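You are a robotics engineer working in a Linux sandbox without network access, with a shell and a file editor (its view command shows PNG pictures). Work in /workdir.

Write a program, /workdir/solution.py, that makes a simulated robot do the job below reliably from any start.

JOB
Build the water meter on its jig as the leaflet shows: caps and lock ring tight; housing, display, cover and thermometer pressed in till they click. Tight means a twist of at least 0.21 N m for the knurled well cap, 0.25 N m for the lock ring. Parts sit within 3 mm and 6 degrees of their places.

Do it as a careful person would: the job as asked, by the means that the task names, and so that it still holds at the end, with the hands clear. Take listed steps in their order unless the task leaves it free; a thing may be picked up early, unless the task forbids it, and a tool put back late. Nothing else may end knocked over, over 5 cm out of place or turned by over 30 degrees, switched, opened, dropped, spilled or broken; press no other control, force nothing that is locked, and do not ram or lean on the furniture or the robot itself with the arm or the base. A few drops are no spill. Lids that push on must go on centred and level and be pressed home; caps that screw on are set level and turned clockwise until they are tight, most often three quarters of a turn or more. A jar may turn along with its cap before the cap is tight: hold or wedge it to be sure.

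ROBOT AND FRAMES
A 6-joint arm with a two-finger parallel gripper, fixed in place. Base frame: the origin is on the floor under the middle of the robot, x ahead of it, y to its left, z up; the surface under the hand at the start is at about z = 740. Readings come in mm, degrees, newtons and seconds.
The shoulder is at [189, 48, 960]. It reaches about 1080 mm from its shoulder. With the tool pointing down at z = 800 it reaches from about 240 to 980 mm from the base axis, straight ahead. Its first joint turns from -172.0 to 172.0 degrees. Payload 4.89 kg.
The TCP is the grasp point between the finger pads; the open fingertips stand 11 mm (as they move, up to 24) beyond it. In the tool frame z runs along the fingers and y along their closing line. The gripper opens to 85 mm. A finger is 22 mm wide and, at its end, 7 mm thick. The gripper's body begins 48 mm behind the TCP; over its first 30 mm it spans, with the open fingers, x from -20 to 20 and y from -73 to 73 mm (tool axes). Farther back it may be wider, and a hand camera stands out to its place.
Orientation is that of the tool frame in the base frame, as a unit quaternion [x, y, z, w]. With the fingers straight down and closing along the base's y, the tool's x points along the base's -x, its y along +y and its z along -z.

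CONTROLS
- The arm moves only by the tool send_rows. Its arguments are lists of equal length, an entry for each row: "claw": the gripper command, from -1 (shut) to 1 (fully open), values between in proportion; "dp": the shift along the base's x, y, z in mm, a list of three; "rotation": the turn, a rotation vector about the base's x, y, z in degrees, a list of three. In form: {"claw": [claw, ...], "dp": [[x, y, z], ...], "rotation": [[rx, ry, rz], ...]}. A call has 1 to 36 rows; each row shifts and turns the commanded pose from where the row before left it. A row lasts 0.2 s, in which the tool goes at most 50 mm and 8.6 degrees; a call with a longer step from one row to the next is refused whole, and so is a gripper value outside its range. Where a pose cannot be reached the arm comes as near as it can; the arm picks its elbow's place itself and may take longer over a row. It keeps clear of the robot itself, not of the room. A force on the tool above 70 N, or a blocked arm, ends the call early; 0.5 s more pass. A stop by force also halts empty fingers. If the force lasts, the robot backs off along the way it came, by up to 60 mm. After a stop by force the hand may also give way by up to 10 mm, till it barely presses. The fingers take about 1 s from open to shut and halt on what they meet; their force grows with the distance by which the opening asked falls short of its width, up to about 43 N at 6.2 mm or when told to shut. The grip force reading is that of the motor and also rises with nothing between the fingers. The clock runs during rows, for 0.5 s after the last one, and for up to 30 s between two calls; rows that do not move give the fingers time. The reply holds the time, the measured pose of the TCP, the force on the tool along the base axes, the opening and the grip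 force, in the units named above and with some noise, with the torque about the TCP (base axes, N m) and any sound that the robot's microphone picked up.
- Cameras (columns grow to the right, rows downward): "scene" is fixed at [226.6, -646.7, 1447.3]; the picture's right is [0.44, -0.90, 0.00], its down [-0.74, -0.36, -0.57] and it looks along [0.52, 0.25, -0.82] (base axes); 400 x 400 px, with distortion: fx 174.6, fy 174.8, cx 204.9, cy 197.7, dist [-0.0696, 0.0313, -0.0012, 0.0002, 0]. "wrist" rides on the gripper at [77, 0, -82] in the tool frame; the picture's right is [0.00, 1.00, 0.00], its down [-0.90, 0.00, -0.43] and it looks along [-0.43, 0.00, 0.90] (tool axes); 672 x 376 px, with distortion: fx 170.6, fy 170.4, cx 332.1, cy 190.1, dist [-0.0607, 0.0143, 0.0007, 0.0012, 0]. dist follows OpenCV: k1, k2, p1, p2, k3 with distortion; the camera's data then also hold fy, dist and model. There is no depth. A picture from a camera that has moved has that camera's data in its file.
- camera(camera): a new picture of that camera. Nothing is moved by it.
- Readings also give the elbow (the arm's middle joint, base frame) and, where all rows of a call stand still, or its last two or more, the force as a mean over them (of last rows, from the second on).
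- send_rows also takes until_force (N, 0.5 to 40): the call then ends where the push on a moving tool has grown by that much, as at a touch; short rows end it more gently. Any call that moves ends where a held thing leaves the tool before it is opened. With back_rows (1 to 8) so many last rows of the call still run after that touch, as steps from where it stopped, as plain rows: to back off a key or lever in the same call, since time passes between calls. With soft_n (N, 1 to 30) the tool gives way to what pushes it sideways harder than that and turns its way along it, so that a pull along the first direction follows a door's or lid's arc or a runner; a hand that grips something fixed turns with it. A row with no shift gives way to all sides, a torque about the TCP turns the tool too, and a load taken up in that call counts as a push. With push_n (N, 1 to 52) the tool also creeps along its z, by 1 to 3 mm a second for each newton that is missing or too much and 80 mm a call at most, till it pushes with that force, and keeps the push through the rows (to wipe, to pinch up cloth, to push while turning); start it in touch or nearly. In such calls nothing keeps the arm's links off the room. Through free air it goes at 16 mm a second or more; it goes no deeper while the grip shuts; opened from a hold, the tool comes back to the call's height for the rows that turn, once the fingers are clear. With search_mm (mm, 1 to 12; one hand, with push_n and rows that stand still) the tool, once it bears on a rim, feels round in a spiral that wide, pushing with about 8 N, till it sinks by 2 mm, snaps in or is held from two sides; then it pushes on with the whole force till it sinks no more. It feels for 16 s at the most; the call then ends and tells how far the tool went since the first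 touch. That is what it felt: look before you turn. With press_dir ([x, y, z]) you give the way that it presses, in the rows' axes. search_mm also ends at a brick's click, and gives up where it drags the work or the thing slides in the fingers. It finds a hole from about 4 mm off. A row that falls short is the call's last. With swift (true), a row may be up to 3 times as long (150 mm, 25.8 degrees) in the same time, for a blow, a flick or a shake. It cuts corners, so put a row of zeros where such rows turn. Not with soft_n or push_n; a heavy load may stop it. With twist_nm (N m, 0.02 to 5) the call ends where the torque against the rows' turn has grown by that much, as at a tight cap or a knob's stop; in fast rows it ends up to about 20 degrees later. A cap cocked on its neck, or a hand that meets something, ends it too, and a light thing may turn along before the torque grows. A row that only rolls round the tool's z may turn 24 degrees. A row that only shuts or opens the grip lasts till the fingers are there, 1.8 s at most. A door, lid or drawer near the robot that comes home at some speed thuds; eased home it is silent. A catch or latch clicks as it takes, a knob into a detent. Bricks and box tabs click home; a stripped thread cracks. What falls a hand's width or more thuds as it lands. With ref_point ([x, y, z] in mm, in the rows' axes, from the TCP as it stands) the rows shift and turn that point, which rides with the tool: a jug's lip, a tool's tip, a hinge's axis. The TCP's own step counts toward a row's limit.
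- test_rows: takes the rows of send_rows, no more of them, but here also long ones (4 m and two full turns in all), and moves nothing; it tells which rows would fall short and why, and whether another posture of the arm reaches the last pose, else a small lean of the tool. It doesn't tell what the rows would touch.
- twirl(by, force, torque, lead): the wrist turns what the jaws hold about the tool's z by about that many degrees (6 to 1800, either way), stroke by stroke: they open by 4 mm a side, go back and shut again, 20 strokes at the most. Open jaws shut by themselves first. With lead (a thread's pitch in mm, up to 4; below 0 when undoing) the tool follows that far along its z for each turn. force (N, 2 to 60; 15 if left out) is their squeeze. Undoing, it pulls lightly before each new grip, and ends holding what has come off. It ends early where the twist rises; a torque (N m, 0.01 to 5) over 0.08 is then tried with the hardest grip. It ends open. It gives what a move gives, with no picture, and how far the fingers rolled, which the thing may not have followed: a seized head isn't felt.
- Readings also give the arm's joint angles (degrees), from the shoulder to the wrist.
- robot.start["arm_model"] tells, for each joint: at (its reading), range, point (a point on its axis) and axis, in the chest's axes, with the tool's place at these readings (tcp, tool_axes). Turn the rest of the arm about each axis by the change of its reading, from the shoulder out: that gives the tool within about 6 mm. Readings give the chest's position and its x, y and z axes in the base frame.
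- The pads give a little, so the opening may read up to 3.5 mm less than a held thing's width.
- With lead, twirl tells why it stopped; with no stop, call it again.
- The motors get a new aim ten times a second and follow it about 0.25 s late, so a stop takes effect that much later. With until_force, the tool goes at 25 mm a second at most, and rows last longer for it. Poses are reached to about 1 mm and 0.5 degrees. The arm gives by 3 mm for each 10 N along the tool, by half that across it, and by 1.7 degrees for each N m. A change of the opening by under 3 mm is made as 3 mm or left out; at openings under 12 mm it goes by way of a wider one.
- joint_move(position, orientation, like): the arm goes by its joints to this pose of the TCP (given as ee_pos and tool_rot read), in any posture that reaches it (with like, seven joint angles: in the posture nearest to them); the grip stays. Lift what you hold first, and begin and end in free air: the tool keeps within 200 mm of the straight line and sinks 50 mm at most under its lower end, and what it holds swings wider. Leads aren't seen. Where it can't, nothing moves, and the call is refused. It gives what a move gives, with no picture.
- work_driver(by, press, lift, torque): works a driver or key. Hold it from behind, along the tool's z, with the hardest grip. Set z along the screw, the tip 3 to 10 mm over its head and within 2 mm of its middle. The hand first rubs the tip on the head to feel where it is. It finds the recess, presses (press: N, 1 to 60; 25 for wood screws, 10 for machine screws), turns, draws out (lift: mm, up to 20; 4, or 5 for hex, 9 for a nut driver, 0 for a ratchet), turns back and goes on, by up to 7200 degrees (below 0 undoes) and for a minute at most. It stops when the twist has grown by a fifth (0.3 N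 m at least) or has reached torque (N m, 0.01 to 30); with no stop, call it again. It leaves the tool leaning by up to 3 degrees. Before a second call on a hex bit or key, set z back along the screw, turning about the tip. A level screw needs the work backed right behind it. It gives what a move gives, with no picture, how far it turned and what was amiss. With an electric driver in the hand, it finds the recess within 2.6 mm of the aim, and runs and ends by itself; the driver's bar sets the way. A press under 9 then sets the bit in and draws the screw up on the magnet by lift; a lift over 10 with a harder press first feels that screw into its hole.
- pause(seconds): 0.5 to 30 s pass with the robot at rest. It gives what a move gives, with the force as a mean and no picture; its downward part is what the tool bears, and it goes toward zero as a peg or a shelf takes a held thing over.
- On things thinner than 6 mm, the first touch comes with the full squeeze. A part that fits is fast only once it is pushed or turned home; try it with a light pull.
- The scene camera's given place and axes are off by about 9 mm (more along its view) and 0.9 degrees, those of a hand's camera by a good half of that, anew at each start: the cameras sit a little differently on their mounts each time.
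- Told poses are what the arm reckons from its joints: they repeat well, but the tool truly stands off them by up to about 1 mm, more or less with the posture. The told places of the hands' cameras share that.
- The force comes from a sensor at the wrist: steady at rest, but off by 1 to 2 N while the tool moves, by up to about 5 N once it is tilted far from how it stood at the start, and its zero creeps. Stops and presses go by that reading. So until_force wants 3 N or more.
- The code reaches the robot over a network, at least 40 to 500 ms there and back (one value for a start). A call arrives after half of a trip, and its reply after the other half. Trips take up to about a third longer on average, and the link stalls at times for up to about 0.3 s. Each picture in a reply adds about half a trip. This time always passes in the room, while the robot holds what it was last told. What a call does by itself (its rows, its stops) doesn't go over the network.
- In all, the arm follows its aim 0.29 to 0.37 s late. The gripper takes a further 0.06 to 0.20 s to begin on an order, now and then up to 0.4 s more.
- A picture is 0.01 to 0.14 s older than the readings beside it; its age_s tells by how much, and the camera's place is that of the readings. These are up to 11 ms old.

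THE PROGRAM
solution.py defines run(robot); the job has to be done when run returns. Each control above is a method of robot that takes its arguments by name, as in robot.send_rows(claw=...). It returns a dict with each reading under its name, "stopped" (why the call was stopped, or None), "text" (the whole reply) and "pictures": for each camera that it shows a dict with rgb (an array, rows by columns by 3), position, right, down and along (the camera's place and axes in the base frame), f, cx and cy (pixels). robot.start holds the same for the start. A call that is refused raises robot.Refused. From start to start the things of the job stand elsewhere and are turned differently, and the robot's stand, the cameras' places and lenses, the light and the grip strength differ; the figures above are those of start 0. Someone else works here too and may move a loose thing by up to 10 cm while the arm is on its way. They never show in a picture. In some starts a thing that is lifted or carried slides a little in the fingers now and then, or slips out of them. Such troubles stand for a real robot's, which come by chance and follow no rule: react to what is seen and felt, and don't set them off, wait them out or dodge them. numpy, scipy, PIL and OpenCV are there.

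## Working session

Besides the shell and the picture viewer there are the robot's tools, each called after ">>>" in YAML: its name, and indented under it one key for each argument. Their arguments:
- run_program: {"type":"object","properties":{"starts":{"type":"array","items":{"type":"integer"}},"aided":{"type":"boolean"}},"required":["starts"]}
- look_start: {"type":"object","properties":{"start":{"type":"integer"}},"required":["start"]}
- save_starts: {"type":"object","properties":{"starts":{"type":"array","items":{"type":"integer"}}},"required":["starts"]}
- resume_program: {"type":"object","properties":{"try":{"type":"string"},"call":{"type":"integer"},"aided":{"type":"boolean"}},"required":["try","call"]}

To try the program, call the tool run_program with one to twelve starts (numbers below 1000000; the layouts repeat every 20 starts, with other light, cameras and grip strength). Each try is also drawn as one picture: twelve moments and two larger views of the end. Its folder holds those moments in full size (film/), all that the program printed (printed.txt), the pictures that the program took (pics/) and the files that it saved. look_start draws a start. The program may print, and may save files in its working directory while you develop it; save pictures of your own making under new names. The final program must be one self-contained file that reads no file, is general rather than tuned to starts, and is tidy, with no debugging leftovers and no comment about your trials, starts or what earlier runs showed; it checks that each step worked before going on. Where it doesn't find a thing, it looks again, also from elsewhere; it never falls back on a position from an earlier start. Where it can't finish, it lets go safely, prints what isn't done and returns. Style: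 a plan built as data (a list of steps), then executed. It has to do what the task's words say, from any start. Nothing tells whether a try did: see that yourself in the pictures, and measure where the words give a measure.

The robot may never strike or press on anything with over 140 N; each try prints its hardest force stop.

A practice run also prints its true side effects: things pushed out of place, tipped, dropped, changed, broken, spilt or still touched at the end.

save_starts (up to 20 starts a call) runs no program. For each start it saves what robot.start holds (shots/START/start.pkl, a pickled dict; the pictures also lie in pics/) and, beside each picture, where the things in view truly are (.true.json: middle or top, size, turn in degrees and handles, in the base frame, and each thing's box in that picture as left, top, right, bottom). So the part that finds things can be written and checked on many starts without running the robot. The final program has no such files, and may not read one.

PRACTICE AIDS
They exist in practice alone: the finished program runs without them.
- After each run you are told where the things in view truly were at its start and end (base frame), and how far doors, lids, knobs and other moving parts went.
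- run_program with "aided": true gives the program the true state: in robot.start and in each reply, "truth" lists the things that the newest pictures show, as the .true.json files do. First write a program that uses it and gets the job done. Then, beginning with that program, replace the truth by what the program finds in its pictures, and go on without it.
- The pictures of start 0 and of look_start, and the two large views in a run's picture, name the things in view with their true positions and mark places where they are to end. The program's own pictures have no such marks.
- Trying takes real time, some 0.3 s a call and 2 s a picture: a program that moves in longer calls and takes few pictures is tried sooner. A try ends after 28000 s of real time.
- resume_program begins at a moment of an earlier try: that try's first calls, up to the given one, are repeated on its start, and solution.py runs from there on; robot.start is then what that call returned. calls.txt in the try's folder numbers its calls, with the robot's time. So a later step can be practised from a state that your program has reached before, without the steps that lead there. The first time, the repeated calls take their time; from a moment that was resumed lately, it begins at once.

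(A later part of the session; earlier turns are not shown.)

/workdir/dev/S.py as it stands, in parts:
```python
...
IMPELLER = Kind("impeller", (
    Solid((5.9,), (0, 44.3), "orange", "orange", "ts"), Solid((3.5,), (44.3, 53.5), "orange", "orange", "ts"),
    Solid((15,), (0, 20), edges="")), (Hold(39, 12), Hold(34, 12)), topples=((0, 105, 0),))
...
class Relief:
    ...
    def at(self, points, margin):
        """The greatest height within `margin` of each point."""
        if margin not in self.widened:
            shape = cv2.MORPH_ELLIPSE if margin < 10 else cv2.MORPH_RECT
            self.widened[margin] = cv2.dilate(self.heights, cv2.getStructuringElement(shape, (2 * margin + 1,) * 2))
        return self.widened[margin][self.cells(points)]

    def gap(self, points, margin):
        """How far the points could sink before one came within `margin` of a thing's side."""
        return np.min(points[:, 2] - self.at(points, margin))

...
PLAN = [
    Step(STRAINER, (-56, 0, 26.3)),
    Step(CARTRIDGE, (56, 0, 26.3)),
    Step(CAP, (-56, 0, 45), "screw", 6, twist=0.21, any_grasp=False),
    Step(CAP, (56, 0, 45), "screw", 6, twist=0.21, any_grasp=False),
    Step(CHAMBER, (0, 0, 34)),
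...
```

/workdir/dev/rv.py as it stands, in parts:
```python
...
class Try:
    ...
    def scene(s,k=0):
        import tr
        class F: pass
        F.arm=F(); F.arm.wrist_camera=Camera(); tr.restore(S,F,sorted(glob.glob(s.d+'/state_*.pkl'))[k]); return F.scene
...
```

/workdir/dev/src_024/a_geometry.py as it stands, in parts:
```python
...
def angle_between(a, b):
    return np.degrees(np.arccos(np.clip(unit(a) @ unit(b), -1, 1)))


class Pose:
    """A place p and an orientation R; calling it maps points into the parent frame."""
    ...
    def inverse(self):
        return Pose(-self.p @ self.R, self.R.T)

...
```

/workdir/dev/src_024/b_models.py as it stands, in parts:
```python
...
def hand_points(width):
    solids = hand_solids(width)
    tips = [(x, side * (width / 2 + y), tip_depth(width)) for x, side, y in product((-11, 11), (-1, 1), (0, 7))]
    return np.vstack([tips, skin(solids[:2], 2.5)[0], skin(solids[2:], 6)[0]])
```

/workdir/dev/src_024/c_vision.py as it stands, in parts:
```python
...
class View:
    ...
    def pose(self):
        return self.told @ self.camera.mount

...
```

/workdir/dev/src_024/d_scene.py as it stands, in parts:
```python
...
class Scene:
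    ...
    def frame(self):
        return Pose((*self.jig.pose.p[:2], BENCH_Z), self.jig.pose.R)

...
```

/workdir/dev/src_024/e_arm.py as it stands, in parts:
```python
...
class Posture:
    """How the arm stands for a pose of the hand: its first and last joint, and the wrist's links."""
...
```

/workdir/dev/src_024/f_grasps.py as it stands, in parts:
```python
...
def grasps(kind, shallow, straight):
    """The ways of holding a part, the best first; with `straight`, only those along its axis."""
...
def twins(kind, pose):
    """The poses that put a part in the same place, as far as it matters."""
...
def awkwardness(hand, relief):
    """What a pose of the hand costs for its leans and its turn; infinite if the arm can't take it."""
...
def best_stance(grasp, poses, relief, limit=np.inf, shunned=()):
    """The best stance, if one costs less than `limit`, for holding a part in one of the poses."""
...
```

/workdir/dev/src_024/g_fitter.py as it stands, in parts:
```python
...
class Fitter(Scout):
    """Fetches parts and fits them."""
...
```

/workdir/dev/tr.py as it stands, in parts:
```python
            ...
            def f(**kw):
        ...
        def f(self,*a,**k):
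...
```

>>> run_program:
  starts: [180,183,184,187,188,189,190,192,194,196,197,198]
  aided: true

```text
start 180: the program ran to its end; ended at 763 s after 346 calls; force stops 0; side effects: none; picture: runs/024_start180/film.png
truly, at the start (base frame, mm): mesh strainer middle [765.0, -236.0, 763.0], turned 34.0 degrees; non-return cartridge middle [814.0, -143.0, 763.0], turned -62.0 degrees; measuring chamber middle [698.0, -52.0, 763.0], turned -89.0 degrees; impeller middle [800.0, -98.0, 771.0], turned -8.0 degrees; drive magnet middle [340.0, -431.0, 748.0], turned -34.0 degrees; bowl seal middle [782.0, -1.0, 752.0], turned -138.0 degrees; sealing bell middle [900.0, -139.0, 759.0], turned 39.0 degrees; shield ring middle [342.0, -505.0, 750.0], turned 55.0 degrees; lithium cell middle [331.0, -559.0, 757.0], turned 44.0 degrees; lithium cell middle [471.0, -413.0, 753.0], turned 48.0 degrees; meter circuit board middle [263.0, -547.0, 759.0], turned -136.0 degrees; knurled well cap middle [865.0, -72.0, 755.0], turned -118.0 degrees; knurled well cap middle [792.0, -202.0, 755.0], turned 45.0 degrees; lock ring middle [648.0, -121.0, 756.0], turned -138.0 degrees; head housing middle [415.0, -574.0, 763.0], turned -136.0 degrees; display block middle [475.0, -488.0, 752.0], turned 98.0 degrees
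truly, at the end (base frame, mm): measuring chamber middle [633.0, -372.0, 793.0], turned -119.0 degrees; impeller middle [627.0, -383.0, 817.0], turned -29.0 degrees; drive magnet middle [340.0, -431.0, 748.0], turned -34.0 degrees; bowl seal middle [782.0, -1.0, 752.0], turned -138.0 degrees; sealing bell middle [900.0, -139.0, 759.0], turned 39.0 degrees; shield ring middle [342.0, -505.0, 750.0], turned 55.0 degrees; lithium cell middle [331.0, -559.0, 757.0], turned 44.0 degrees; lithium cell middle [471.0, -413.0, 753.0], turned 48.0 degrees; meter circuit board middle [263.0, -547.0, 759.0], turned -136.0 degrees; knurled well cap middle [672.0, -332.0, 796.0], turned -113.0 degrees; knurled well cap middle [593.0, -411.0, 796.0], turned -62.0 degrees; lock ring middle [648.0, -121.0, 756.0], turned -138.0 degrees; head housing middle [415.0, -574.0, 763.0], turned -136.0 degrees; display block middle [475.0, -488.0, 752.0], turned 98.0 degrees; head cover middle [350.0, -637.0, 764.0], turned -136.0 degrees; plug-in thermometer middle [360.0, -382.0, 751.0], turned -32.0 degrees
knurled well cap: it slipped out of the fingers
impeller: it slipped out of the fingers
impeller: the impeller is nowhere in sight
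impeller: the impeller is nowhere in sight
FAILED impeller Trouble('the impeller could not be fitted')

start 183: the program ran to its end; ended at 1783 s after 684 calls; force stops 0; side effects: none; picture: runs/024_start183/film.png
truly, at the start (base frame, mm): mesh strainer middle [721.0, -226.0, 763.0], turned 91.0 degrees; non-return cartridge middle [702.0, -157.0, 763.0], turned -170.0 degrees; measuring chamber middle [621.0, -163.0, 763.0], turned -138.0 degrees; impeller middle [688.0, -103.0, 771.0], turned -138.0 degrees; drive magnet middle [265.0, -571.0, 748.0], turned -62.0 degrees; bowl seal middle [700.0, 20.0, 752.0], turned -138.0 degrees; sealing bell middle [632.0, -40.0, 759.0], turned -138.0 degrees; shield ring middle [356.0, -342.0, 746.0], turned 126.0 degrees; lithium cell middle [351.0, -435.0, 757.0], turned -5.0 degrees; lithium cell middle [276.0, -388.0, 757.0], turned 130.0 degrees; meter circuit board middle [199.0, -560.0, 759.0], turned -125.0 degrees; knurled well cap middle [755.0, -24.0, 755.0], turned 28.0 degrees; knurled well cap middle [774.0, -132.0, 755.0], turned 114.0 degrees; lock ring middle [565.0, -100.0, 756.0], turned -138.0 degrees; head housing middle [353.0, -558.0, 763.0], turned -125.0 degrees; display block middle [269.0, -312.0, 748.0], turned -130.0 degrees
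truly, at the end (base frame, mm): knurled well cap middle [486.0, -375.0, 796.0], turned 128.0 degrees; knurled well cap middle [566.0, -297.0, 796.0], turned 124.0 degrees; lock ring middle [526.0, -336.0, 806.0], turned -39.0 degrees; head housing middle [526.0, -336.0, 839.0], turned -135.0 degrees; display block middle [526.0, -336.0, 862.0], turned -135.0 degrees; head cover middle [526.0, -336.0, 856.0], turned -135.0 degrees; plug-in thermometer middle [468.0, -393.0, 803.0], turned -166.0 degrees; meter body jig middle [526.0, -336.0, 771.0], turned -135.0 degrees; wet parts tray middle [688.0, -103.0, 745.0], turned -138.0 degrees; head parts tray middle [292.0, -533.0, 748.0], turned -125.0 degrees
knurled well cap: it slipped out of the fingers
impeller: it is not where it was
bowl seal: it slipped out of the fingers
lock ring: it slipped out of the fingers
lithium cell: it slipped out of the fingers

start 184: the program ran to its end; ended at 1869 s after 717 calls; force stops 0; side effects: none; picture: runs/024_start184/film.png
truly, at the start (base frame, mm): measuring chamber middle [752.0, -221.0, 763.0], turned 31.0 degrees; impeller middle [810.0, -247.0, 771.0], turned 61.0 degrees; drive magnet middle [338.0, -471.0, 748.0], turned -59.0 degrees; bowl seal middle [821.0, -14.0, 752.0], turned -135.0 degrees; sealing bell middle [776.0, -119.0, 759.0], turned 106.0 degrees; shield ring middle [493.0, -528.0, 750.0], turned -102.0 degrees; lithium cell middle [465.0, -393.0, 753.0], turned -44.0 degrees; lithium cell middle [266.0, -536.0, 757.0], turned 148.0 degrees; meter circuit board middle [302.0, -585.0, 759.0], turned -133.0 degrees; knurled well cap middle [991.0, -172.0, 751.0], turned -162.0 degrees; knurled well cap middle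 [938.0, -119.0, 755.0], turned 128.0 degrees; lock ring middle [869.0, -162.0, 756.0], turned -61.0 degrees; head housing middle [455.0, -604.0, 763.0], turned -133.0 degrees; display block middle [507.0, -424.0, 748.0], turned -35.0 degrees; head cover middle [393.0, -670.0, 764.0], turned -133.0 degrees; plug-in thermometer middle [348.0, -521.0, 751.0], turned -17.0 degrees
truly, at the end (base frame, mm): knurled well cap middle [628.0, -446.0, 796.0], turned 96.0 degrees; knurled well cap middle [708.0, -367.0, 796.0], turned 119.0 degrees; lock ring middle [668.0, -407.0, 806.0], turned -52.0 degrees; head housing middle [668.0, -407.0, 839.0], turned -135.0 degrees; display block middle [667.0, -406.0, 862.0], turned -135.0 degrees; head cover middle [668.0, -407.0, 856.0], turned -135.0 degrees; plug-in thermometer middle [611.0, -464.0, 803.0], turned -118.0 degrees; meter body jig middle [668.0, -407.0, 771.0], turned -135.0 degrees; wet parts tray middle [817.0, -137.0, 745.0], turned -135.0 degrees; head parts tray middle [397.0, -571.0, 748.0], turned -133.0 degrees; water meter leaflet middle [754.0, -596.0, 873.0], turned -134.0 degrees
mesh strainer: it slipped out of the fingers
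mesh strainer: it is not where it was
measuring chamber: it slipped out of the fingers
impeller: it slipped out of the fingers
lock ring: it slipped out of the fingers
shield ring: it slipped out of the fingers
meter circuit board: it slipped out of the fingers
head cover: it slipped out of the fingers

start 187: the program ran to its end; ended at 1677 s after 663 calls; force stops 0; side effects: none; picture: runs/024_start187/film.png
truly, at the start (base frame, mm): mesh strainer middle [803.0, -105.0, 763.0], turned 138.0 degrees; non-return cartridge middle [787.0, 72.0, 763.0], turned 145.0 degrees; measuring chamber middle [719.0, -72.0, 763.0], turned -162.0 degrees; impeller middle [743.0, -166.0, 771.0], turned 133.0 degrees; drive magnet middle [383.0, -356.0, 748.0], turned 145.0 degrees; bowl seal middle [768.0, 118.0, 752.0], turned -138.0 degrees; sealing bell middle [707.0, 34.0, 759.0], turned 155.0 degrees; shield ring middle [439.0, -387.0, 750.0], turned -127.0 degrees; lithium cell middle [267.0, -321.0, 753.0], turned -93.0 degrees; lithium cell middle [317.0, -479.0, 757.0], turned -121.0 degrees; meter circuit board middle [253.0, -464.0, 759.0], turned -135.0 degrees; knurled well cap middle [796.0, 27.0, 755.0], turned -52.0 degrees; knurled well cap middle [859.0, -9.0, 755.0], turned 149.0 degrees; lock ring middle [634.0, -3.0, 756.0], turned -138.0 degrees; head housing middle [405.0, -489.0, 763.0], turned -135.0 degrees; display block middle [414.0, -306.0, 750.0], turned 80.0 degrees
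truly, at the end (base frame, mm): knurled well cap middle [558.0, -305.0, 796.0], turned -32.0 degrees; knurled well cap middle [637.0, -226.0, 796.0], turned 150.0 degrees; lock ring middle [598.0, -265.0, 806.0], turned -147.0 degrees; head housing middle [598.0, -265.0, 839.0], turned -135.0 degrees; display block middle [598.0, -265.0, 862.0], turned -135.0 degrees; head cover middle [598.0, -265.0, 856.0], turned -135.0 degrees; plug-in thermometer middle [541.0, -323.0, 803.0], turned -146.0 degrees; meter body jig middle [598.0, -265.0, 771.0], turned -135.0 degrees; wet parts tray middle [757.0, -5.0, 745.0], turned -138.0 degrees; head parts tray middle [348.0, -453.0, 748.0], turned -135.0 degrees; water meter leaflet middle [792.0, -354.0, 873.0], turned -133.0 degrees
mesh strainer: it slipped out of the fingers
impeller: it slipped out of the fingers
bowl seal: it slipped out of the fingers
shield ring: it slipped out of the fingers
plug-in thermometer: it slipped out of the fingers
plug-in thermometer: something is in the fingers' way

start 188: the program ran to its end; ended at 1871 s after 695 calls; force stops 0; side effects: none; picture: runs/024_start188/film.png
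truly, at the start (base frame, mm): mesh strainer middle [848.0, -278.0, 759.0], turned -45.0 degrees; non-return cartridge middle [691.0, -35.0, 759.0], turned 23.0 degrees; measuring chamber middle [862.0, -182.0, 763.0], turned -80.0 degrees; impeller middle [811.0, -148.0, 771.0], turned -72.0 degrees; drive magnet middle [394.0, -510.0, 748.0], turned 100.0 degrees; bowl seal middle [784.0, -24.0, 752.0], turned -135.0 degrees; sealing bell middle [658.0, -130.0, 759.0], turned 80.0 degrees; shield ring middle [490.0, -550.0, 750.0], turned -140.0 degrees; lithium cell middle [332.0, -393.0, 747.0], turned 39.0 degrees; lithium cell middle [328.0, -521.0, 757.0], turned -65.0 degrees; meter circuit board middle [280.0, -555.0, 759.0], turned -140.0 degrees; knurled well cap middle [742.0, -100.0, 755.0], turned 46.0 degrees; knurled well cap middle [902.0, -143.0, 755.0], turned -135.0 degrees; lock ring middle [721.0, -220.0, 756.0], turned 17.0 degrees; head housing middle [429.0, -594.0, 763.0], turned -140.0 degrees; display block middle [458.0, -419.0, 750.0], turned 28.0 degrees
truly, at the end (base frame, mm): knurled well cap middle [673.0, -332.0, 796.0], turned 48.0 degrees; knurled well cap middle [593.0, -411.0, 796.0], turned 80.0 degrees; lock ring middle [633.0, -371.0, 806.0], turned 26.0 degrees; head housing middle [633.0, -371.0, 839.0], turned -135.0 degrees; display block middle [634.0, -371.0, 862.0], turned -135.0 degrees; head cover middle [633.0, -371.0, 856.0], turned -135.0 degrees; plug-in thermometer middle [576.0, -429.0, 803.0], turned -89.0 degrees; meter body jig middle [633.0, -371.0, 771.0], turned -135.0 degrees; wet parts tray middle [779.0, -147.0, 745.0], turned -135.0 degrees; head parts tray middle [376.0, -554.0, 748.0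], turned -140.0 degrees
mesh strainer: it slipped out of the fingers
measuring chamber: it is not where it was
bowl seal: it slipped out of the fingers
sealing bell: it slipped out of the fingers
lithium cell: it slipped out of the fingers
lithium cell: it slipped out of the fingers
lithium cell: it slipped out of the fingers
display block: it slipped out of the fingers
head cover: it slipped out of the fingers

start 189: the program ran to its end; ended at 2420 s after 1055 calls; force stops 0; side effects: none; picture: runs/024_start189/film.png
truly, at the start (base frame, mm): mesh strainer middle [945.0, -140.0, 763.0], turned 42.0 degrees; non-return cartridge middle [769.0, -66.0, 759.0], turned -72.0 degrees; measuring chamber middle [855.0, -241.0, 763.0], turned 123.0 degrees; impeller middle [942.0, -242.0, 771.0], turned -143.0 degrees; drive magnet middle [429.0, -500.0, 748.0], turned 97.0 degrees; bowl seal middle [914.0, -27.0, 752.0], turned -132.0 degrees; sealing bell middle [864.0, -124.0, 759.0], turned 142.0 degrees; shield ring middle [527.0, -512.0, 750.0], turned 12.0 degrees; lithium cell middle [456.0, -472.0, 757.0], turned 102.0 degrees; lithium cell middle [376.0, -474.0, 757.0], turned -94.0 degrees; meter circuit board middle [368.0, -594.0, 759.0], turned -124.0 degrees; knurled well cap middle [980.0, -106.0, 755.0], turned 74.0 degrees; knurled well cap middle [1041.0, -156.0, 755.0], turned -170.0 degrees; lock ring middle [793.0, -161.0, 756.0], turned -132.0 degrees; head housing middle [522.0, -588.0, 763.0], turned -124.0 degrees; display block middle [510.0, -353.0, 748.0], turned 108.0 degrees
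truly, at the end (base frame, mm): knurled well cap middle [743.0, -331.0, 796.0], turned 77.0 degrees; knurled well cap middle [664.0, -410.0, 796.0], turned -157.0 degrees; lock ring middle [704.0, -370.0, 806.0], turned -130.0 degrees; head housing middle [704.0, -370.0, 839.0], turned 45.0 degrees; display block middle [704.0, -370.0, 862.0], turned -135.0 degrees; head cover middle [704.0, -370.0, 856.0], turned -136.0 degrees; plug-in thermometer middle [579.0, -457.0, 747.0], turned -68.0 degrees; meter body jig middle [704.0, -370.0, 771.0], turned -135.0 degrees; head parts tray middle [460.0, -565.0, 748.0], turned -124.0 degrees; wet parts tray middle [916.0, -150.0, 745.0], turned -132.0 degrees
non-return cartridge: it slipped out of the fingers
knurled well cap: it slipped out of the fingers
knurled well cap: it does not sit right
measuring chamber: it slipped out of the fingers
impeller: it slipped out of the fingers
lock ring: it slipped out of the fingers
shield ring: something is in the fingers' way
shield ring: it slipped out of the fingers
head housing: it is not where it was
lithium cell: it slipped out of the fingers
meter circuit board: it slipped out of the fingers
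display block: it slipped out of the fingers
plug-in thermometer: it slipped out of the fingers
plug-in thermometer: the plug-in thermometer is nowhere in sight
plug-in thermometer: the plug-in thermometer is nowhere in sight
FAILED plug-in thermometer Trouble('the plug-in thermometer could not be fitted')
head cover: it slipped out of the fingers

start 190: the program ran to its end; ended at 1424 s after 540 calls; force stops 0; side effects: none; picture: runs/024_start190/film.png
truly, at the start (base frame, mm): mesh strainer middle [738.0, -187.0, 763.0], turned -178.0 degrees; non-return cartridge middle [715.0, -279.0, 759.0], turned 142.0 degrees; measuring chamber middle [656.0, -167.0, 763.0], turned 150.0 degrees; impeller middle [627.0, -107.0, 771.0], turned 112.0 degrees; drive magnet middle [422.0, -354.0, 744.0], turned 76.0 degrees; bowl seal middle [734.0, 37.0, 752.0], turned -139.0 degrees; sealing bell middle [712.0, -72.0, 759.0], turned -156.0 degrees; shield ring middle [446.0, -450.0, 750.0], turned 97.0 degrees; lithium cell middle [273.0, -423.0, 757.0], turned -144.0 degrees; lithium cell middle [375.0, -401.0, 757.0], turned -38.0 degrees; meter circuit board middle [229.0, -490.0, 759.0], turned -139.0 degrees; knurled well cap middle [616.0, -38.0, 755.0], turned 145.0 degrees; knurled well cap middle [765.0, -130.0, 755.0], turned -155.0 degrees; lock ring middle [835.0, -80.0, 756.0], turned 35.0 degrees; head housing middle [380.0, -524.0, 763.0], turned -139.0 degrees; display block middle [373.0, -283.0, 748.0], turned 9.0 degrees
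truly, at the end (base frame, mm): measuring chamber middle [561.0, -301.0, 793.0], turned 135.0 degrees; impeller middle [560.0, -303.0, 806.0], turned 97.0 degrees; drive magnet middle [559.0, -306.0, 829.0], turned 165.0 degrees; bowl seal middle [562.0, -301.0, 804.0], turned -3.0 degrees; sealing bell middle [576.0, -276.0, 814.0], turned -166.0 degrees; shield ring middle [446.0, -450.0, 750.0], turned 97.0 degrees; lithium cell middle [273.0, -423.0, 757.0], turned -144.0 degrees; lithium cell middle [375.0, -401.0, 757.0], turned -38.0 degrees; meter circuit board middle [229.0, -490.0, 759.0], turned -139.0 degrees; knurled well cap middle [602.0, -260.0, 796.0], turned 162.0 degrees; knurled well cap middle [523.0, -340.0, 796.0], turned 82.0 degrees; lock ring middle [835.0, -80.0, 756.0], turned 35.0 degrees; head housing middle [380.0, -524.0, 763.0], turned -139.0 degrees; display block middle [373.0, -283.0, 748.0], turned 9.0 degrees; head cover middle [312.0, -584.0, 764.0], turned -139.0 degrees; plug-in thermometer middle [301.0, -354.0, 751.0], turned -136.0 degrees
non-return cartridge: it slipped out of the fingers
bowl seal: it slipped out of the fingers
sealing bell: it is not where it was
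sealing bell: it slipped out of the fingers
sealing bell: the sealing bell is nowhere in sight
FAILED sealing bell TooLong()

start 192: the program ran to its end; ended at 1829 s after 740 calls; force stops 0; side effects: none; picture: runs/024_start192/film.png
truly, at the start (base frame, mm): mesh strainer middle [738.0, -68.0, 763.0], turned -158.0 degrees; non-return cartridge middle [728.0, -333.0, 759.0], turned 8.0 degrees; measuring chamber middle [649.0, -191.0, 763.0], turned -124.0 degrees; impeller middle [713.0, -178.0, 771.0], turned 138.0 degrees; drive magnet middle [243.0, -411.0, 744.0], turned 54.0 degrees; bowl seal middle [725.0, 8.0, 752.0], turned -140.0 degrees; sealing bell middle [656.0, -50.0, 759.0], turned -140.0 degrees; shield ring middle [319.0, -516.0, 750.0], turned 175.0 degrees; lithium cell middle [413.0, -401.0, 753.0], turned -48.0 degrees; lithium cell middle [377.0, -377.0, 753.0], turned 69.0 degrees; meter circuit board middle [221.0, -558.0, 759.0], turned -136.0 degrees; knurled well cap middle [741.0, -213.0, 755.0], turned 37.0 degrees; knurled well cap middle [807.0, -137.0, 755.0], turned -15.0 degrees; lock ring middle [587.0, -107.0, 756.0], turned -140.0 degrees; head housing middle [373.0, -585.0, 763.0], turned -136.0 degrees; display block middle [344.0, -325.0, 748.0], turned -83.0 degrees
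truly, at the end (base frame, mm): knurled well cap middle [523.0, -411.0, 796.0], turned -77.0 degrees; knurled well cap middle [602.0, -331.0, 796.0], turned -10.0 degrees; lock ring middle [562.0, -371.0, 806.0], turned 93.0 degrees; head housing middle [562.0, -371.0, 839.0], turned -135.0 degrees; display block middle [563.0, -371.0, 862.0], turned -135.0 degrees; head cover middle [562.0, -371.0, 856.0], turned -135.0 degrees; plug-in thermometer middle [505.0, -428.0, 803.0], turned -118.0 degrees; meter body jig middle [562.0, -371.0, 771.0], turned -135.0 degrees; wet parts tray middle [710.0, -114.0, 745.0], turned -140.0 degrees; head parts tray middle [317.0, -549.0, 748.0], turned -136.0 degrees
knurled well cap: it slipped out of the fingers
impeller: it slipped out of the fingers
bowl seal: it slipped out of the fingers
sealing bell: it slipped out of the fingers
lock ring: it slipped out of the fingers
shield ring: it slipped out of the fingers
lithium cell: it slipped out of the fingers
lithium cell: it is not where it was
lithium cell: it slipped out of the fingers

start 194: the program ran to its end; ended at 2507 s after 986 calls; force stops 0; side effects: none; picture: runs/024_start194/film.png
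truly, at the start (base frame, mm): mesh strainer middle [778.0, 38.0, 763.0], turned -19.0 degrees; non-return cartridge middle [596.0, -96.0, 759.0], turned -167.0 degrees; measuring chamber middle [815.0, -77.0, 763.0], turned -150.0 degrees; impeller middle [766.0, -46.0, 771.0], turned -133.0 degrees; drive magnet middle [319.0, -353.0, 748.0], turned -139.0 degrees; bowl seal middle [755.0, 98.0, 752.0], turned -120.0 degrees; sealing bell middle [711.0, 20.0, 759.0], turned -120.0 degrees; shield ring middle [466.0, -444.0, 750.0], turned -139.0 degrees; lithium cell middle [372.0, -310.0, 757.0], turned -42.0 degrees; meter circuit board middle [256.0, -453.0, 759.0], turned -139.0 degrees; knurled well cap middle [652.0, 54.0, 751.0], turned 55.0 degrees; knurled well cap middle [867.0, 18.0, 755.0], turned 146.0 degrees; lock ring middle [666.0, -58.0, 756.0], turned -120.0 degrees; head housing middle [406.0, -489.0, 763.0], turned -139.0 degrees; display block middle [241.0, -342.0, 748.0], turned -119.0 degrees; head cover middle [338.0, -548.0, 764.0], turned -139.0 degrees
truly, at the end (base frame, mm): shield ring middle [572.0, -304.0, 805.0], turned -108.0 degrees; knurled well cap middle [558.0, -305.0, 796.0], turned 90.0 degrees; knurled well cap middle [637.0, -226.0, 796.0], turned -119.0 degrees; lock ring middle [597.0, -265.0, 806.0], turned -126.0 degrees; head housing middle [597.0, -265.0, 839.0], turned -135.0 degrees; display block middle [598.0, -265.0, 862.0], turned -135.0 degrees; head cover middle [597.0, -265.0, 856.0], turned -135.0 degrees; plug-in thermometer middle [540.0, -322.0, 803.0], turned -85.0 degrees; meter body jig middle [597.0, -265.0, 771.0], turned -135.0 degrees; head parts tray middle [352.0, -449.0, 748.0],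 turned -139.0 degrees; wet parts tray middle [784.0, -22.0, 745.0], turned -120.0 degrees
knurled well cap: it slipped out of the fingers
impeller: it slipped out of the fingers
drive magnet: it slipped out of the fingers
sealing bell: it slipped out of the fingers
shield ring: it slipped out of the fingers
shield ring: the fingers did not close on it
shield ring: it is not where it was
FAILED shield ring TooLong()
plug-in thermometer: it slipped out of the fingers

start 196: the program ran to its end; ended at 1982 s after 866 calls; force stops 0; side effects: none; picture: runs/024_start196/film.png
truly, at the start (base frame, mm): mesh strainer middle [744.0, -306.0, 763.0], turned 145.0 degrees; non-return cartridge middle [717.0, -276.0, 763.0], turned -166.0 degrees; measuring chamber middle [776.0, -202.0, 763.0], turned -105.0 degrees; impeller middle [761.0, -135.0, 771.0], turned -176.0 degrees; drive magnet middle [458.0, -530.0, 748.0], turned 176.0 degrees; bowl seal middle [795.0, -45.0, 752.0], turned -148.0 degrees; sealing bell middle [718.0, -92.0, 759.0], turned -148.0 degrees; shield ring middle [501.0, -578.0, 750.0], turned 170.0 degrees; lithium cell middle [179.0, -549.0, 753.0], turned 62.0 degrees; meter circuit board middle [264.0, -578.0, 759.0], turned -135.0 degrees; knurled well cap middle [826.0, -158.0, 755.0], turned -145.0 degrees; knurled well cap middle [833.0, -94.0, 755.0], turned 70.0 degrees; lock ring middle [641.0, -139.0, 756.0], turned -148.0 degrees; head housing middle [416.0, -603.0, 763.0], turned -135.0 degrees; display block middle [286.0, -484.0, 752.0], turned 13.0 degrees; head cover middle [352.0, -666.0, 764.0], turned -135.0 degrees
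truly, at the end (base frame, mm): non-return cartridge middle [683.0, -313.0, 747.0], turned -159.0 degrees; measuring chamber middle [598.0, -406.0, 793.0], turned -77.0 degrees; impeller middle [522.0, -248.0, 751.0], turned -53.0 degrees; bowl seal middle [795.0, -45.0, 752.0], turned -148.0 degrees; sealing bell middle [705.0, -139.0, 759.0], turned -152.0 degrees; shield ring middle [501.0, -578.0, 750.0], turned 170.0 degrees; lithium cell middle [392.0, -371.0, 753.0], turned -8.0 degrees; lithium cell middle [179.0, -549.0, 753.0], turned 62.0 degrees; meter circuit board middle [264.0, -578.0, 759.0], turned -135.0 degrees; knurled well cap middle [637.0, -367.0, 796.0], turned 128.0 degrees; knurled well cap middle [558.0, -446.0, 796.0], turned -46.0 degrees; lock ring middle [641.0, -139.0, 756.0], turned -148.0 degrees; head housing middle [416.0, -603.0, 763.0], turned -135.0 degrees; display block middle [286.0, -484.0, 752.0], turned 13.0 degrees; head cover middle [352.0, -666.0, 764.0], turned -135.0 degrees; plug-in thermometer middle [426.0, -703.0, 747.0], turned 67.0 degrees
non-return cartridge: it slipped out of the fingers
FAILED non-return cartridge TooLong()
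knurled well cap: it slipped out of the fingers
measuring chamber: it slipped out of the fingers
impeller: it slipped out of the fingers
impeller: no grasp suits its seat
impeller: it slipped out of the fingers
impeller: it slipped out of the fingers
FAILED impeller TooLong()

start 197: the program ran to its end; ended at 1987 s after 848 calls; force stops 0; side effects: none; picture: runs/024_start197/film.png
truly, at the start (base frame, mm): mesh strainer middle [674.0, -78.0, 763.0], turned 85.0 degrees; non-return cartridge middle [774.0, -41.0, 763.0], turned 142.0 degrees; measuring chamber middle [660.0, -149.0, 763.0], turned 154.0 degrees; impeller middle [636.0, 89.0, 771.0], turned -124.0 degrees; drive magnet middle [502.0, -411.0, 744.0], turned -39.0 degrees; bowl seal middle [704.0, 111.0, 752.0], turned -140.0 degrees; sealing bell middle [765.0, 55.0, 759.0], turned 40.0 degrees; shield ring middle [414.0, -438.0, 750.0], turned -134.0 degrees; lithium cell middle [280.0, -292.0, 757.0], turned 7.0 degrees; lithium cell middle [301.0, -322.0, 757.0], turned -95.0 degrees; meter circuit board middle [188.0, -445.0, 759.0], turned -132.0 degrees; knurled well cap middle [831.0, -85.0, 751.0], turned 176.0 degrees; knurled well cap middle [762.0, -94.0, 755.0], turned -50.0 degrees; lock ring middle [559.0, -16.0, 756.0], turned 135.0 degrees; head housing middle [319.0, -464.0, 763.0], turned 64.0 degrees; display block middle [236.0, -333.0, 752.0], turned 118.0 degrees
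truly, at the end (base frame, mm): knurled well cap middle [487.0, -305.0, 796.0], turned 172.0 degrees; knurled well cap middle [566.0, -226.0, 796.0], turned -56.0 degrees; lock ring middle [527.0, -265.0, 806.0], turned -155.0 degrees; head housing middle [527.0, -265.0, 839.0], turned 45.0 degrees; display block middle [526.0, -266.0, 862.0], turned -135.0 degrees; head cover middle [527.0, -265.0, 856.0], turned -135.0 degrees; plug-in thermometer middle [469.0, -323.0, 803.0], turned -143.0 degrees; meter body jig middle [527.0, -265.0, 771.0], turned -135.0 degrees; head parts tray middle [283.0, -430.0, 748.0], turned -132.0 degrees; wet parts tray middle [689.0, -11.0, 745.0], turned -140.0 degrees
measuring chamber: it slipped out of the fingers
measuring chamber: the measuring chamber is nowhere in sight
impeller: it does not go in
impeller: it is not where it was
bowl seal: it slipped out of the fingers
drive magnet: it slipped out of the fingers
sealing bell: it slipped out of the fingers
lock ring: it slipped out of the fingers
head housing: it slipped out of the fingers
lithium cell: it slipped out of the fingers

start 198: the program ran to its end; ended at 1699 s after 750 calls; force stops 0; side effects: none; picture: runs/024_start198/film.png
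truly, at the start (base frame, mm): mesh strainer middle [732.0, -150.0, 763.0], turned 136.0 degrees; non-return cartridge middle [841.0, -104.0, 763.0], turned 119.0 degrees; measuring chamber middle [715.0, -100.0, 763.0], turned 40.0 degrees; impeller middle [747.0, -23.0, 771.0], turned -15.0 degrees; drive magnet middle [415.0, -268.0, 744.0], turned 81.0 degrees; bowl seal middle [745.0, 83.0, 752.0], turned -135.0 degrees; sealing bell middle [819.0, 31.0, 759.0], turned -51.0 degrees; shield ring middle [354.0, -379.0, 750.0], turned -168.0 degrees; lithium cell middle [307.0, -445.0, 757.0], turned -56.0 degrees; lithium cell middle [346.0, -316.0, 757.0], turned -47.0 degrees; meter circuit board middle [248.0, -425.0, 759.0], turned -135.0 degrees; knurled well cap middle [790.0, -83.0, 755.0], turned 113.0 degrees; knurled well cap middle [827.0, -163.0, 751.0], turned 81.0 degrees; lock ring middle [637.0, -72.0, 756.0], turned 120.0 degrees; head housing middle [400.0, -450.0, 763.0], turned -135.0 degrees; display block middle [500.0, -464.0, 749.0], turned -152.0 degrees
truly, at the end (base frame, mm): knurled well cap middle [558.0, -305.0, 796.0], turned -9.0 degrees; knurled well cap middle [637.0, -226.0, 796.0], turned 32.0 degrees; lock ring middle [597.0, -265.0, 806.0], turned 146.0 degrees; head housing middle [597.0, -265.0, 839.0], turned -135.0 degrees; display block middle [598.0, -266.0, 862.0], turned -135.0 degrees; head cover middle [597.0, -265.0, 856.0], turned -136.0 degrees; plug-in thermometer middle [540.0, -322.0, 803.0], turned -168.0 degrees; meter body jig middle [597.0, -265.0, 771.0], turned -135.0 degrees; wet parts tray middle [742.0, -40.0, 745.0], turned -135.0 degrees; head parts tray middle [344.0, -414.0, 748.0],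 turned -135.0 degrees
knurled well cap: it slipped out of the fingers
knurled well cap: it slipped out of the fingers
knurled well cap: it slipped out of the fingers
bowl seal: it slipped out of the fingers
lock ring: it slipped out of the fingers
lithium cell: it slipped out of the fingers
lithium cell: it slipped out of the fingers
meter circuit board: it slipped out of the fingers
display block: it slipped out of the fingers
plug-in thermometer: it is not where it was
head cover: it slipped out of the fingers
```

```bash
cd /workdir/dev; cat tv.sh; awk '/^== non-return/{f=1} /^== knurled/{f=0} f' ../runs/024_start196/trace.txt | grep -v '^ *#[0-9]* t[0-9]' | grep -v 'pic$' | cut -c1-170 | awk '!/pic TRUE/ || !seen[$4 $5 $6]++' | head -70
```

```text
#!/bin/sh
# tv.sh run start [from-regex] [lines]
cut -c1-190 /workdir/runs/$1_start$2/trace.txt | grep -v "^ *#[0-9]* t.* [0-9]*r \[.*w 8[45]" | grep -v "pic$" | awk -v p="${3:-.}" '$0~p{f=1} f' | head -${4:-60}
== non-return cartridge real 364 cpu 45 rss 299
 plan -> c0.5 g0.0 w14.7 [lean0 yaw15 +14]->[lean0 yaw-90 +14] False seat
 pick
  #53 pic TRUE [-175.8   -8.4][ 4. 42.] y-31 t0
  hover <non-return cartridge 0.56 [-176.9   -7.9    4. ] y0 t0.0> moved [-0.1  0.  -0. ]
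 insert
  lower
   !! it slipped out of the fingers
 look_round
  #60 pic TRUE [-119.3   15.7][-2. 17.] y-21 t90
 sight_in_seat -> <non-return cartridge 0.07 [56.2  0.2 64.3] y0 t178.6>
 assign>0.38 cartridge:0.45
     <non-return cartridge 0.45 [-127.2   -0.9    7.7] y155 t90.0>
     <non-return cartridge 0.12 [-59.2 -13.7  21.5] y158 t90.0>
     <non-return cartridge 0.03 [-117.1  -11.5    0. ] y0 t0.0>
 search
 plan -> None None None
 shove
  look_over
   #73 pic TRUE [-119.3   15.7][-1. 16.] y-21 t90
  look_round
   #100 pic TRUE [-119.4   15.8][-1. 16.] y-21 t90
  assign>0.22 cartridge:0.46
      <non-return cartridge 0.46 [-127.2   -1.5    7.7] y144 t90.0>
      <non-return cartridge 0.24 [-119.1   18.     7.7] y147 t90.0>
      <non-return cartridge 0.10 [-99.1 -13.3  21.5] y145 t90.0>
 plan -> None None None
 shove
  look_over
  look_round
   #140 pic TRUE [-119.3   15.8][-1. 16.] y-21 t90
  assign>0.22 cartridge:0.46
      <non-return cartridge 0.46 [-127.2   -1.3    7.7] y110 t90.0>
      <non-return cartridge 0.23 [-119.3   18.1    7.7] y113 t90.0>
      <non-return cartridge 0.11 [-99.3 -12.7  21.5] y113 t90.0>
 plan -> None None None
 shove
  look_over
   #153 pic TRUE [-120.    12.3][-1. 16.] y-21 t90
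  look_round
   #180 pic TRUE [-120.1   12.3][-1. 16.] y-21 t90
  assign>0.22 cartridge:0.47
      <non-return cartridge 0.47 [-128.4   -4.8    7.7] y108 t90.0>
      <non-return cartridge 0.24 [-120.6   14.8    7.7] y111 t90.0>
      <non-return cartridge 0.04 [-132.3    8.3    0. ] y-0 t0.0>
 plan -> None None None
 shove
  look_over
   #193 pic TRUE [-121.5   10.9][-1. 16.] y-21 t90
  look_round
   #220 pic TRUE [-121.4   10.9][-1. 16.] y-21 t90
  assign>0.22 cartridge:0.48
      <non-return cartridge 0.48 [-129.2   -6.4    7.7] y95 t90.0>
      <non-return cartridge 0.25 [-121.6   13.2    7.7] y96 t90.0>
      <non-return cartridge 0.11 [-95.8 -13.5  21.5] y97 t90.0>
 plan -> None None None
 shove
  look_over
  look_round
   #260 pic TRUE [-121.5   10.8][-1. 16.] y-21 t90
  assign>0.22 cartridge:0.44
      <non-return cartridge 0.44 [-129.2   -6.8    7.7] y86 t90.0>
      <non-return cartridge 0.22 [-121.4   12.7    7.7] y85 t90.0>
      <non-return cartridge 0.11 [-99.2 -13.3  21.5] y86 t90.0>
 plan -> None None None
 shove
  look_over
   #273 pic TRUE [-125.7   -4.8][-1. 16.] y-24 t90
  look_round
   #300 pic TRUE [-125.6   -4.8][-1. 16.] y-24 t90
```

```bash
cd /workdir/dev; awk '/^== impeller/{f=1} /^== bowl/{f=0} f' ../runs/024_start196/trace.txt | grep -E 'plan|hover|!!|^ *<|shove|park|STOP|height' | cut -c1-170 | head -70
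```

```text
 plan -> c0.0 g0.0 w12 [lean0 yaw16 +14]->[lean0 yaw-1 +14] False seat
  hover <impeller 0.44 [-307.9  -76.5    4. ] y0 t0.0> moved [ 0.2 -0.2 -0. ]
   #511 t1240.7 12r [ -0.   -0.2 145.9] F [0.3 0.  0.7] Tz -0.01 w 8.1 q -3 STOP row 10: the held thing left the tool (practice drop
   !! it slipped out of the fingers
     <impeller 0.01 [ 10.5 -48.7  13.8] y0 t0.0>
     <impeller 0.01 [-17.4 -47.9  13.8] y-0 t0.0>
      <impeller 0.09 [-39.3 -77.7  -0.2] y0 t11.4>
      <impeller 0.05 [-53.5 -25.9  13.8] y0 t0.0>
      <impeller 0.04 [  4.6 -36.3  13.8] y0 t0.0>
      <impeller 0.64 [-41.6 -85.7  22.2] y-150 t109.9>
      <impeller 0.09 [-39.3 -77.7  -0.2] y0 t11.4>
      <impeller 0.05 [-53.5 -25.9  13.8] y0 t0.0>
 plan -> c15.3 g10.3 w12 [lean17 yaw-64 +10]->[lean15 yaw-70 +14] True lying
  hover <impeller 0.56 [-41.8 -85.9  22.2] y-150 t109.9> moved [0.  0.3 0. ]
 park
   #534 t1294.2 5r until_force=4 [   7.2 -138.    35.4] F [ 0.1  0.1 -0.1] Tz -0.01 w 11.9 q 71 STOP row 5: the force on the tool changed by as much as 
  height 0.1
      <impeller 0.64 [ -20.3 -153.6   23. ] y-154 t111.4>
      <impeller 0.04 [  -9.3 -155.7   -0. ] y-0 t0.0>
      <impeller 0.02 [ -25.9 -144.7   -0. ] y0 t0.0>
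 plan -> c5.6 g5.2 w12 [lean6 yaw-63 +14]->[lean6 yaw-18 +14] False aside
  hover <impeller 0.56 [ -21.1 -152.8   23.1] y-155 t111.4> moved [1. 0. 0.]
 park
   #553 t1332.4 5r until_force=4 [   4.1 -127.4   27.3] F [0.1 0.2 1.2] Tz 0.03 w 11.9 q 12 STOP row 5: the force on the tool changed by as much as 
  height -1.6
      <impeller 0.46 [  -8.1 -164.1   20.3] y-77 t107.8>
      <impeller 0.03 [  -7.8 -161.6   -0. ] y-0 t0.0>
      <impeller 0.03 [   5.  -151.8   -0. ] y0 t0.0>
 plan -> c5.3 g5.2 w12 [lean3 yaw-17 +14]->[lean3 yaw-17 +14] True aside
  hover <impeller 0.52 [  -8.7 -164.3   20.4] y-78 t107.9> moved [0.4 0.6 0.1]
 park
   #572 t1369.8 5r until_force=4 [   4.3 -127.6   29.9] F [-0.4 -0.6  1.6] Tz 0.01 w 11.9 q 12 STOP row 5: the force on the tool changed by as much as 
  height -1.8
      <impeller 0.49 [  -7.  -164.1   20.5] y-123 t108.4>
      <impeller 0.05 [   2.1 -153.8   -0. ] y-0 t0.0>
      <impeller 0.01 [ -22.5 -153.6   -0. ] y-0 t0.0>
 plan -> None None None
 shove
      <impeller 0.57 [   2.  -132.2   20.3] y-111 t108.1>
      <impeller 0.06 [  -3.7 -123.    -0. ] y-0 t0.0>
      <impeller 0.03 [  15.3 -120.7   -0. ] y-0 t0.0>
 plan -> None None None
 shove
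      <impeller 0.60 [  23.2 -104.    20.6] y-112 t108.1>
      <impeller 0.07 [ 35.1 -92.3  -0. ] y0 t0.0>
      <impeller 0.06 [  24.5 -100.3   -0. ] y0 t0.0>
 plan -> None None None
 shove
      <impeller 0.54 [   0.  -113.3   21. ] y-93 t108.5>
      <impeller 0.05 [ -0.5 -97.3  -0. ] y-0 t0.0>
      <impeller 0.01 [  18.2 -106.2   -0. ] y-0 t0.0>
 plan -> None None None
 shove
      <impeller 0.56 [  33.6 -113.    21.1] y-93 t108.3>
      <impeller 0.07 [  41.  -103.5   -0. ] y-0 t0.0>
      <impeller 0.06 [  5.1 -37.6  13.8] y-0 t0.0>
 plan -> None None None
 shove
      <impeller 0.60 [   3.7 -105.5   20.6] y-137 t107.9>
      <impeller 0.10 [  3.9 -99.3  -0. ] y-0 t0.0>
      <impeller 0.07 [  9.6 -37.6  13.8] y0 t0.0>
 plan -> c22.3 g10.3 w12 [lean12 yaw-16 +7]->[lean15 yaw-70 +14] False lying
  hover <impeller 0.57 [   3.3 -105.5   20.7] y-137 t108.0> moved [0.3 0.3 0.1]
 park
   #787 t1783.9 10r [   9.8 -114.8   93.1] F [ 0.5 -0.2 -0.2] Tz -0.03 w 6.8 q 51 STOP row 7: the held thing left the tool; the commanded 
   !! it slipped out of the fingers
     <impeller 0.14 [ -37.1 -103.4   19.5] y-117 t105.0>
     <impeller 0.08 [-20.1 -75.7  -0. ] y-0 t0.0>
     <impeller 0.03 [  0.9 -92.3  -0. ] y-0 t0.0>
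      <impeller 0.06 [-27.5 -72.8  -0. ] y-0 t0.0>
```

```bash
cd /workdir/dev; ls ../runs/024_start196/state*; cat > t78.py <<'E'
from rv import *
import tr,time
def fitter(run,start,n):
    t=Try(run,start); st=sorted(glob.glob(t.d+'/state_*.pkl')); F=Fitter.__new__(Fitter)
    F.scene=t.scene(max(i for i,f in enumerate(st) if int(f[-8:-4])<=n)); F.load=None; return t,F
if __name__=='__main__':
    t,F=fitter(24,196,520); sc=F.scene; step=PLAN[5]; part=[p for p in sc.parts if p.kind is IMPELLER][0]
    k,p,R,b=[e for n,e in t.meta.items() if 535<n<548 and e['fits'] and 'pick' in e['tag']][0]['fits'][0]; part.pose=Pose(p,R)
    print('axis',part.pose.R[:,2]@sc.frame.R,sc.frame.inverse(part.pose.p),[(sc.frame.inverse(x.pose.p),round(x.pose.yaw+135)) for x in sc.trays])
    relief=sc.relief(part)
    for shallow in (False,True):
      for g in grasps(IMPELLER,shallow,False):
        hs=[p@g.held.inverse for p in twins(IMPELLER,part.pose)]; aw=[awkwardness(h,relief) for h in hs]; i=int(np.argmin(aw)); lean=angle_between(g.held.R[:,2],-Z)
        if lean>=44 and lean<=61:
            h=min(hs,key=lambda h:angle_between(h.R[:,2],-Z)); P=Posture(h); pts=h(hand_points(15)); d=pts[:,2]-relief.at(pts,1); w=hand_points(15)[np.argmin(d)]
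            print(shallow,round(g.cost,1),round(lean),'handlean',round(angle_between(h.R[:,2],-Z)),'awk',round(min(aw),1),'stretch',round(P.stretch),'roll',round(P.roll),'jgap',round(relief.gap(P.joints,50)),'gap',round(d.min(),1),w,round(best_stance(g,twins(IMPELLER,part.pose),relief).cost,1))
E
python3 t78.py
```

```text
../runs/024_start196/state_0036.pkl
../runs/024_start196/state_0050.pkl
../runs/024_start196/state_0364.pkl
../runs/024_start196/state_0412.pkl
../runs/024_start196/state_0467.pkl
../runs/024_start196/state_0504.pkl
../runs/024_start196/state_0860.pkl
../runs/024_start196/state_0862.pkl
axis [ 0.8  0.4 -0.4] [ -21.1 -152.8   23.1] [(array([282.1, -54.9,   0. ]), 0), (array([-288.5,  -55.7,   -0. ]), -13)]
False 2.2 45 handlean 66 awk inf stretch 586 roll 161 jgap 72 gap -61.8 [102.  -47.1 -71.1] inf
False 2.2 45 handlean 66 awk inf stretch 586 roll 19 jgap 72 gap -2.9 [-11.  -14.5  24.5] inf
False 3.0 60 handlean 51 awk 6.1 stretch 541 roll 150 jgap 152 gap -24.8 [102.   35.3 -71.1] inf
False 3.0 60 handlean 51 awk 4.3 stretch 541 roll 30 jgap 152 gap -2.3 [-11.  -14.5  24.5] inf
False 4.2 45 handlean 66 awk inf stretch 583 roll 161 jgap 74 gap -60.0 [102.  -41.2 -71.1] inf
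False 4.2 45 handlean 66 awk inf stretch 583 roll 19 jgap 74 gap -1.0 [-11.  -14.5  24.5] inf
False 4.5 45 handlean 66 awk inf stretch 584 roll 161 jgap 78 gap -55.4 [102.  -41.2 -71.1] inf
False 4.5 45 handlean 66 awk inf stretch 588 roll 161 jgap 65 gap -66.6 [ 98.9 -43.9 -68. ] inf
False 4.5 45 handlean 66 awk inf stretch 588 roll 19 jgap 65 gap -9.3 [-11.  -14.5  24.5] inf
False 4.5 45 handlean 66 awk inf stretch 584 roll 19 jgap 78 gap 3.6 [-11.  -14.5  24.5] inf
False 5.0 60 handlean 51 awk 6.1 stretch 538 roll 150 jgap 154 gap -23.0 [102.   47.1 -71.1] inf
False 5.0 60 handlean 51 awk 4.3 stretch 538 roll 30 jgap 154 gap -0.4 [-11.  -14.5  24.5] inf
False 5.3 60 handlean 51 awk 6.1 stretch 538 roll 150 jgap 158 gap -19.3 [102.   47.1 -71.1] inf
False 5.3 60 handlean 51 awk 6.1 stretch 543 roll 150 jgap 147 gap -30.3 [102.   29.4 -71.1] inf
False 5.3 60 handlean 51 awk 4.3 stretch 543 roll 30 jgap 147 gap -7.7 [-11.  -14.5  24.5] inf
False 5.3 60 handlean 51 awk 4.3 stretch 538 roll 30 jgap 158 gap 3.2 [-11.  -14.5  24.5] 4.3
False 6.5 45 handlean 66 awk inf stretch 585 roll 161 jgap 67 gap -66.4 [102.  -41.2 -71.1] inf
False 6.5 45 handlean 66 awk inf stretch 585 roll 19 jgap 67 gap -7.4 [-11.  -14.5  24.5] inf
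False 7.3 60 handlean 51 awk 6.1 stretch 540 roll 150 jgap 149 gap -28.4 [102.   35.3 -71.1] inf
False 7.3 60 handlean 51 awk 4.3 stretch 540 roll 30 jgap 149 gap -5.9 [-11.  -14.5  24.5] inf
True 2.2 45 handlean 66 awk inf stretch 588 roll 161 jgap 73 gap -59.0 [ 98.9 -43.9 -68. ] inf
True 2.2 45 handlean 66 awk inf stretch 588 roll 19 jgap 73 gap -1.7 [-11.  -14.5  24.5] inf
True 3.0 60 handlean 51 awk 6.1 stretch 542 roll 150 jgap 154 gap -22.9 [102.   29.4 -71.1] inf
True 3.0 60 handlean 51 awk 4.3 stretch 542 roll 30 jgap 154 gap -0.4 [-11.  -14.5  24.5] inf
True 4.2 45 handlean 66 awk inf stretch 585 roll 161 jgap 75 gap -58.8 [102.  -41.2 -71.1] inf
True 4.2 45 handlean 66 awk inf stretch 585 roll 19 jgap 75 gap 0.2 [-11.  -14.5  24.5] inf
True 4.5 45 handlean 66 awk inf stretch 586 roll 161 jgap 79 gap -54.2 [102.  -47.1 -71.1] inf
True 4.5 45 handlean 66 awk inf stretch 590 roll 161 jgap 67 gap -64.2 [102.   47.1 -71.1] inf
True 4.5 45 handlean 66 awk inf stretch 590 roll 19 jgap 67 gap -8.1 [-11.  -14.5  24.5] inf
True 4.5 45 handlean 66 awk inf stretch 586 roll 19 jgap 79 gap 4.8 [-11.  -14.5  24.5] inf
True 5.0 60 handlean 51 awk 6.1 stretch 539 roll 150 jgap 156 gap -21.1 [102.   41.2 -71.1] inf
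True 5.0 60 handlean 51 awk 4.3 stretch 539 roll 30 jgap 156 gap 1.4 [-11.  -14.5  24.5] 4.3
True 5.3 60 handlean 51 awk 6.1 stretch 540 roll 150 jgap 160 gap -17.4 [102.   41.2 -71.1] inf
True 5.3 60 handlean 51 awk 6.1 stretch 545 roll 151 jgap 149 gap -28.4 [102.   23.5 -71.1] inf
True 5.3 60 handlean 51 awk 4.3 stretch 545 roll 29 jgap 149 gap -5.9 [-11.  -14.5  24.5] inf
True 5.3 60 handlean 51 awk 4.3 stretch 540 roll 30 jgap 160 gap 5.1 [-11.  -14.5  24.5] 4.3
True 6.5 45 handlean 66 awk inf stretch 583 roll 161 jgap 81 gap -52.4 [102.  -41.2 -71.1] inf
True 6.5 45 handlean 66 awk inf stretch 587 roll 161 jgap 68 gap -65.2 [102.  -47.1 -71.1] inf
True 6.5 45 handlean 66 awk inf stretch 587 roll 19 jgap 68 gap -6.2 [-11.  -14.5  24.5] inf
True 6.5 45 handlean 66 awk inf stretch 583 roll 19 jgap 81 gap 6.6 [-11.  -14.5  24.5] inf
True 7.3 60 handlean 51 awk 6.1 stretch 542 roll 150 jgap 151 gap -26.6 [102.   29.4 -71.1] inf
True 7.3 60 handlean 51 awk 4.3 stretch 542 roll 30 jgap 151 gap -4.0 [-11.  -14.5  24.5] inf
```

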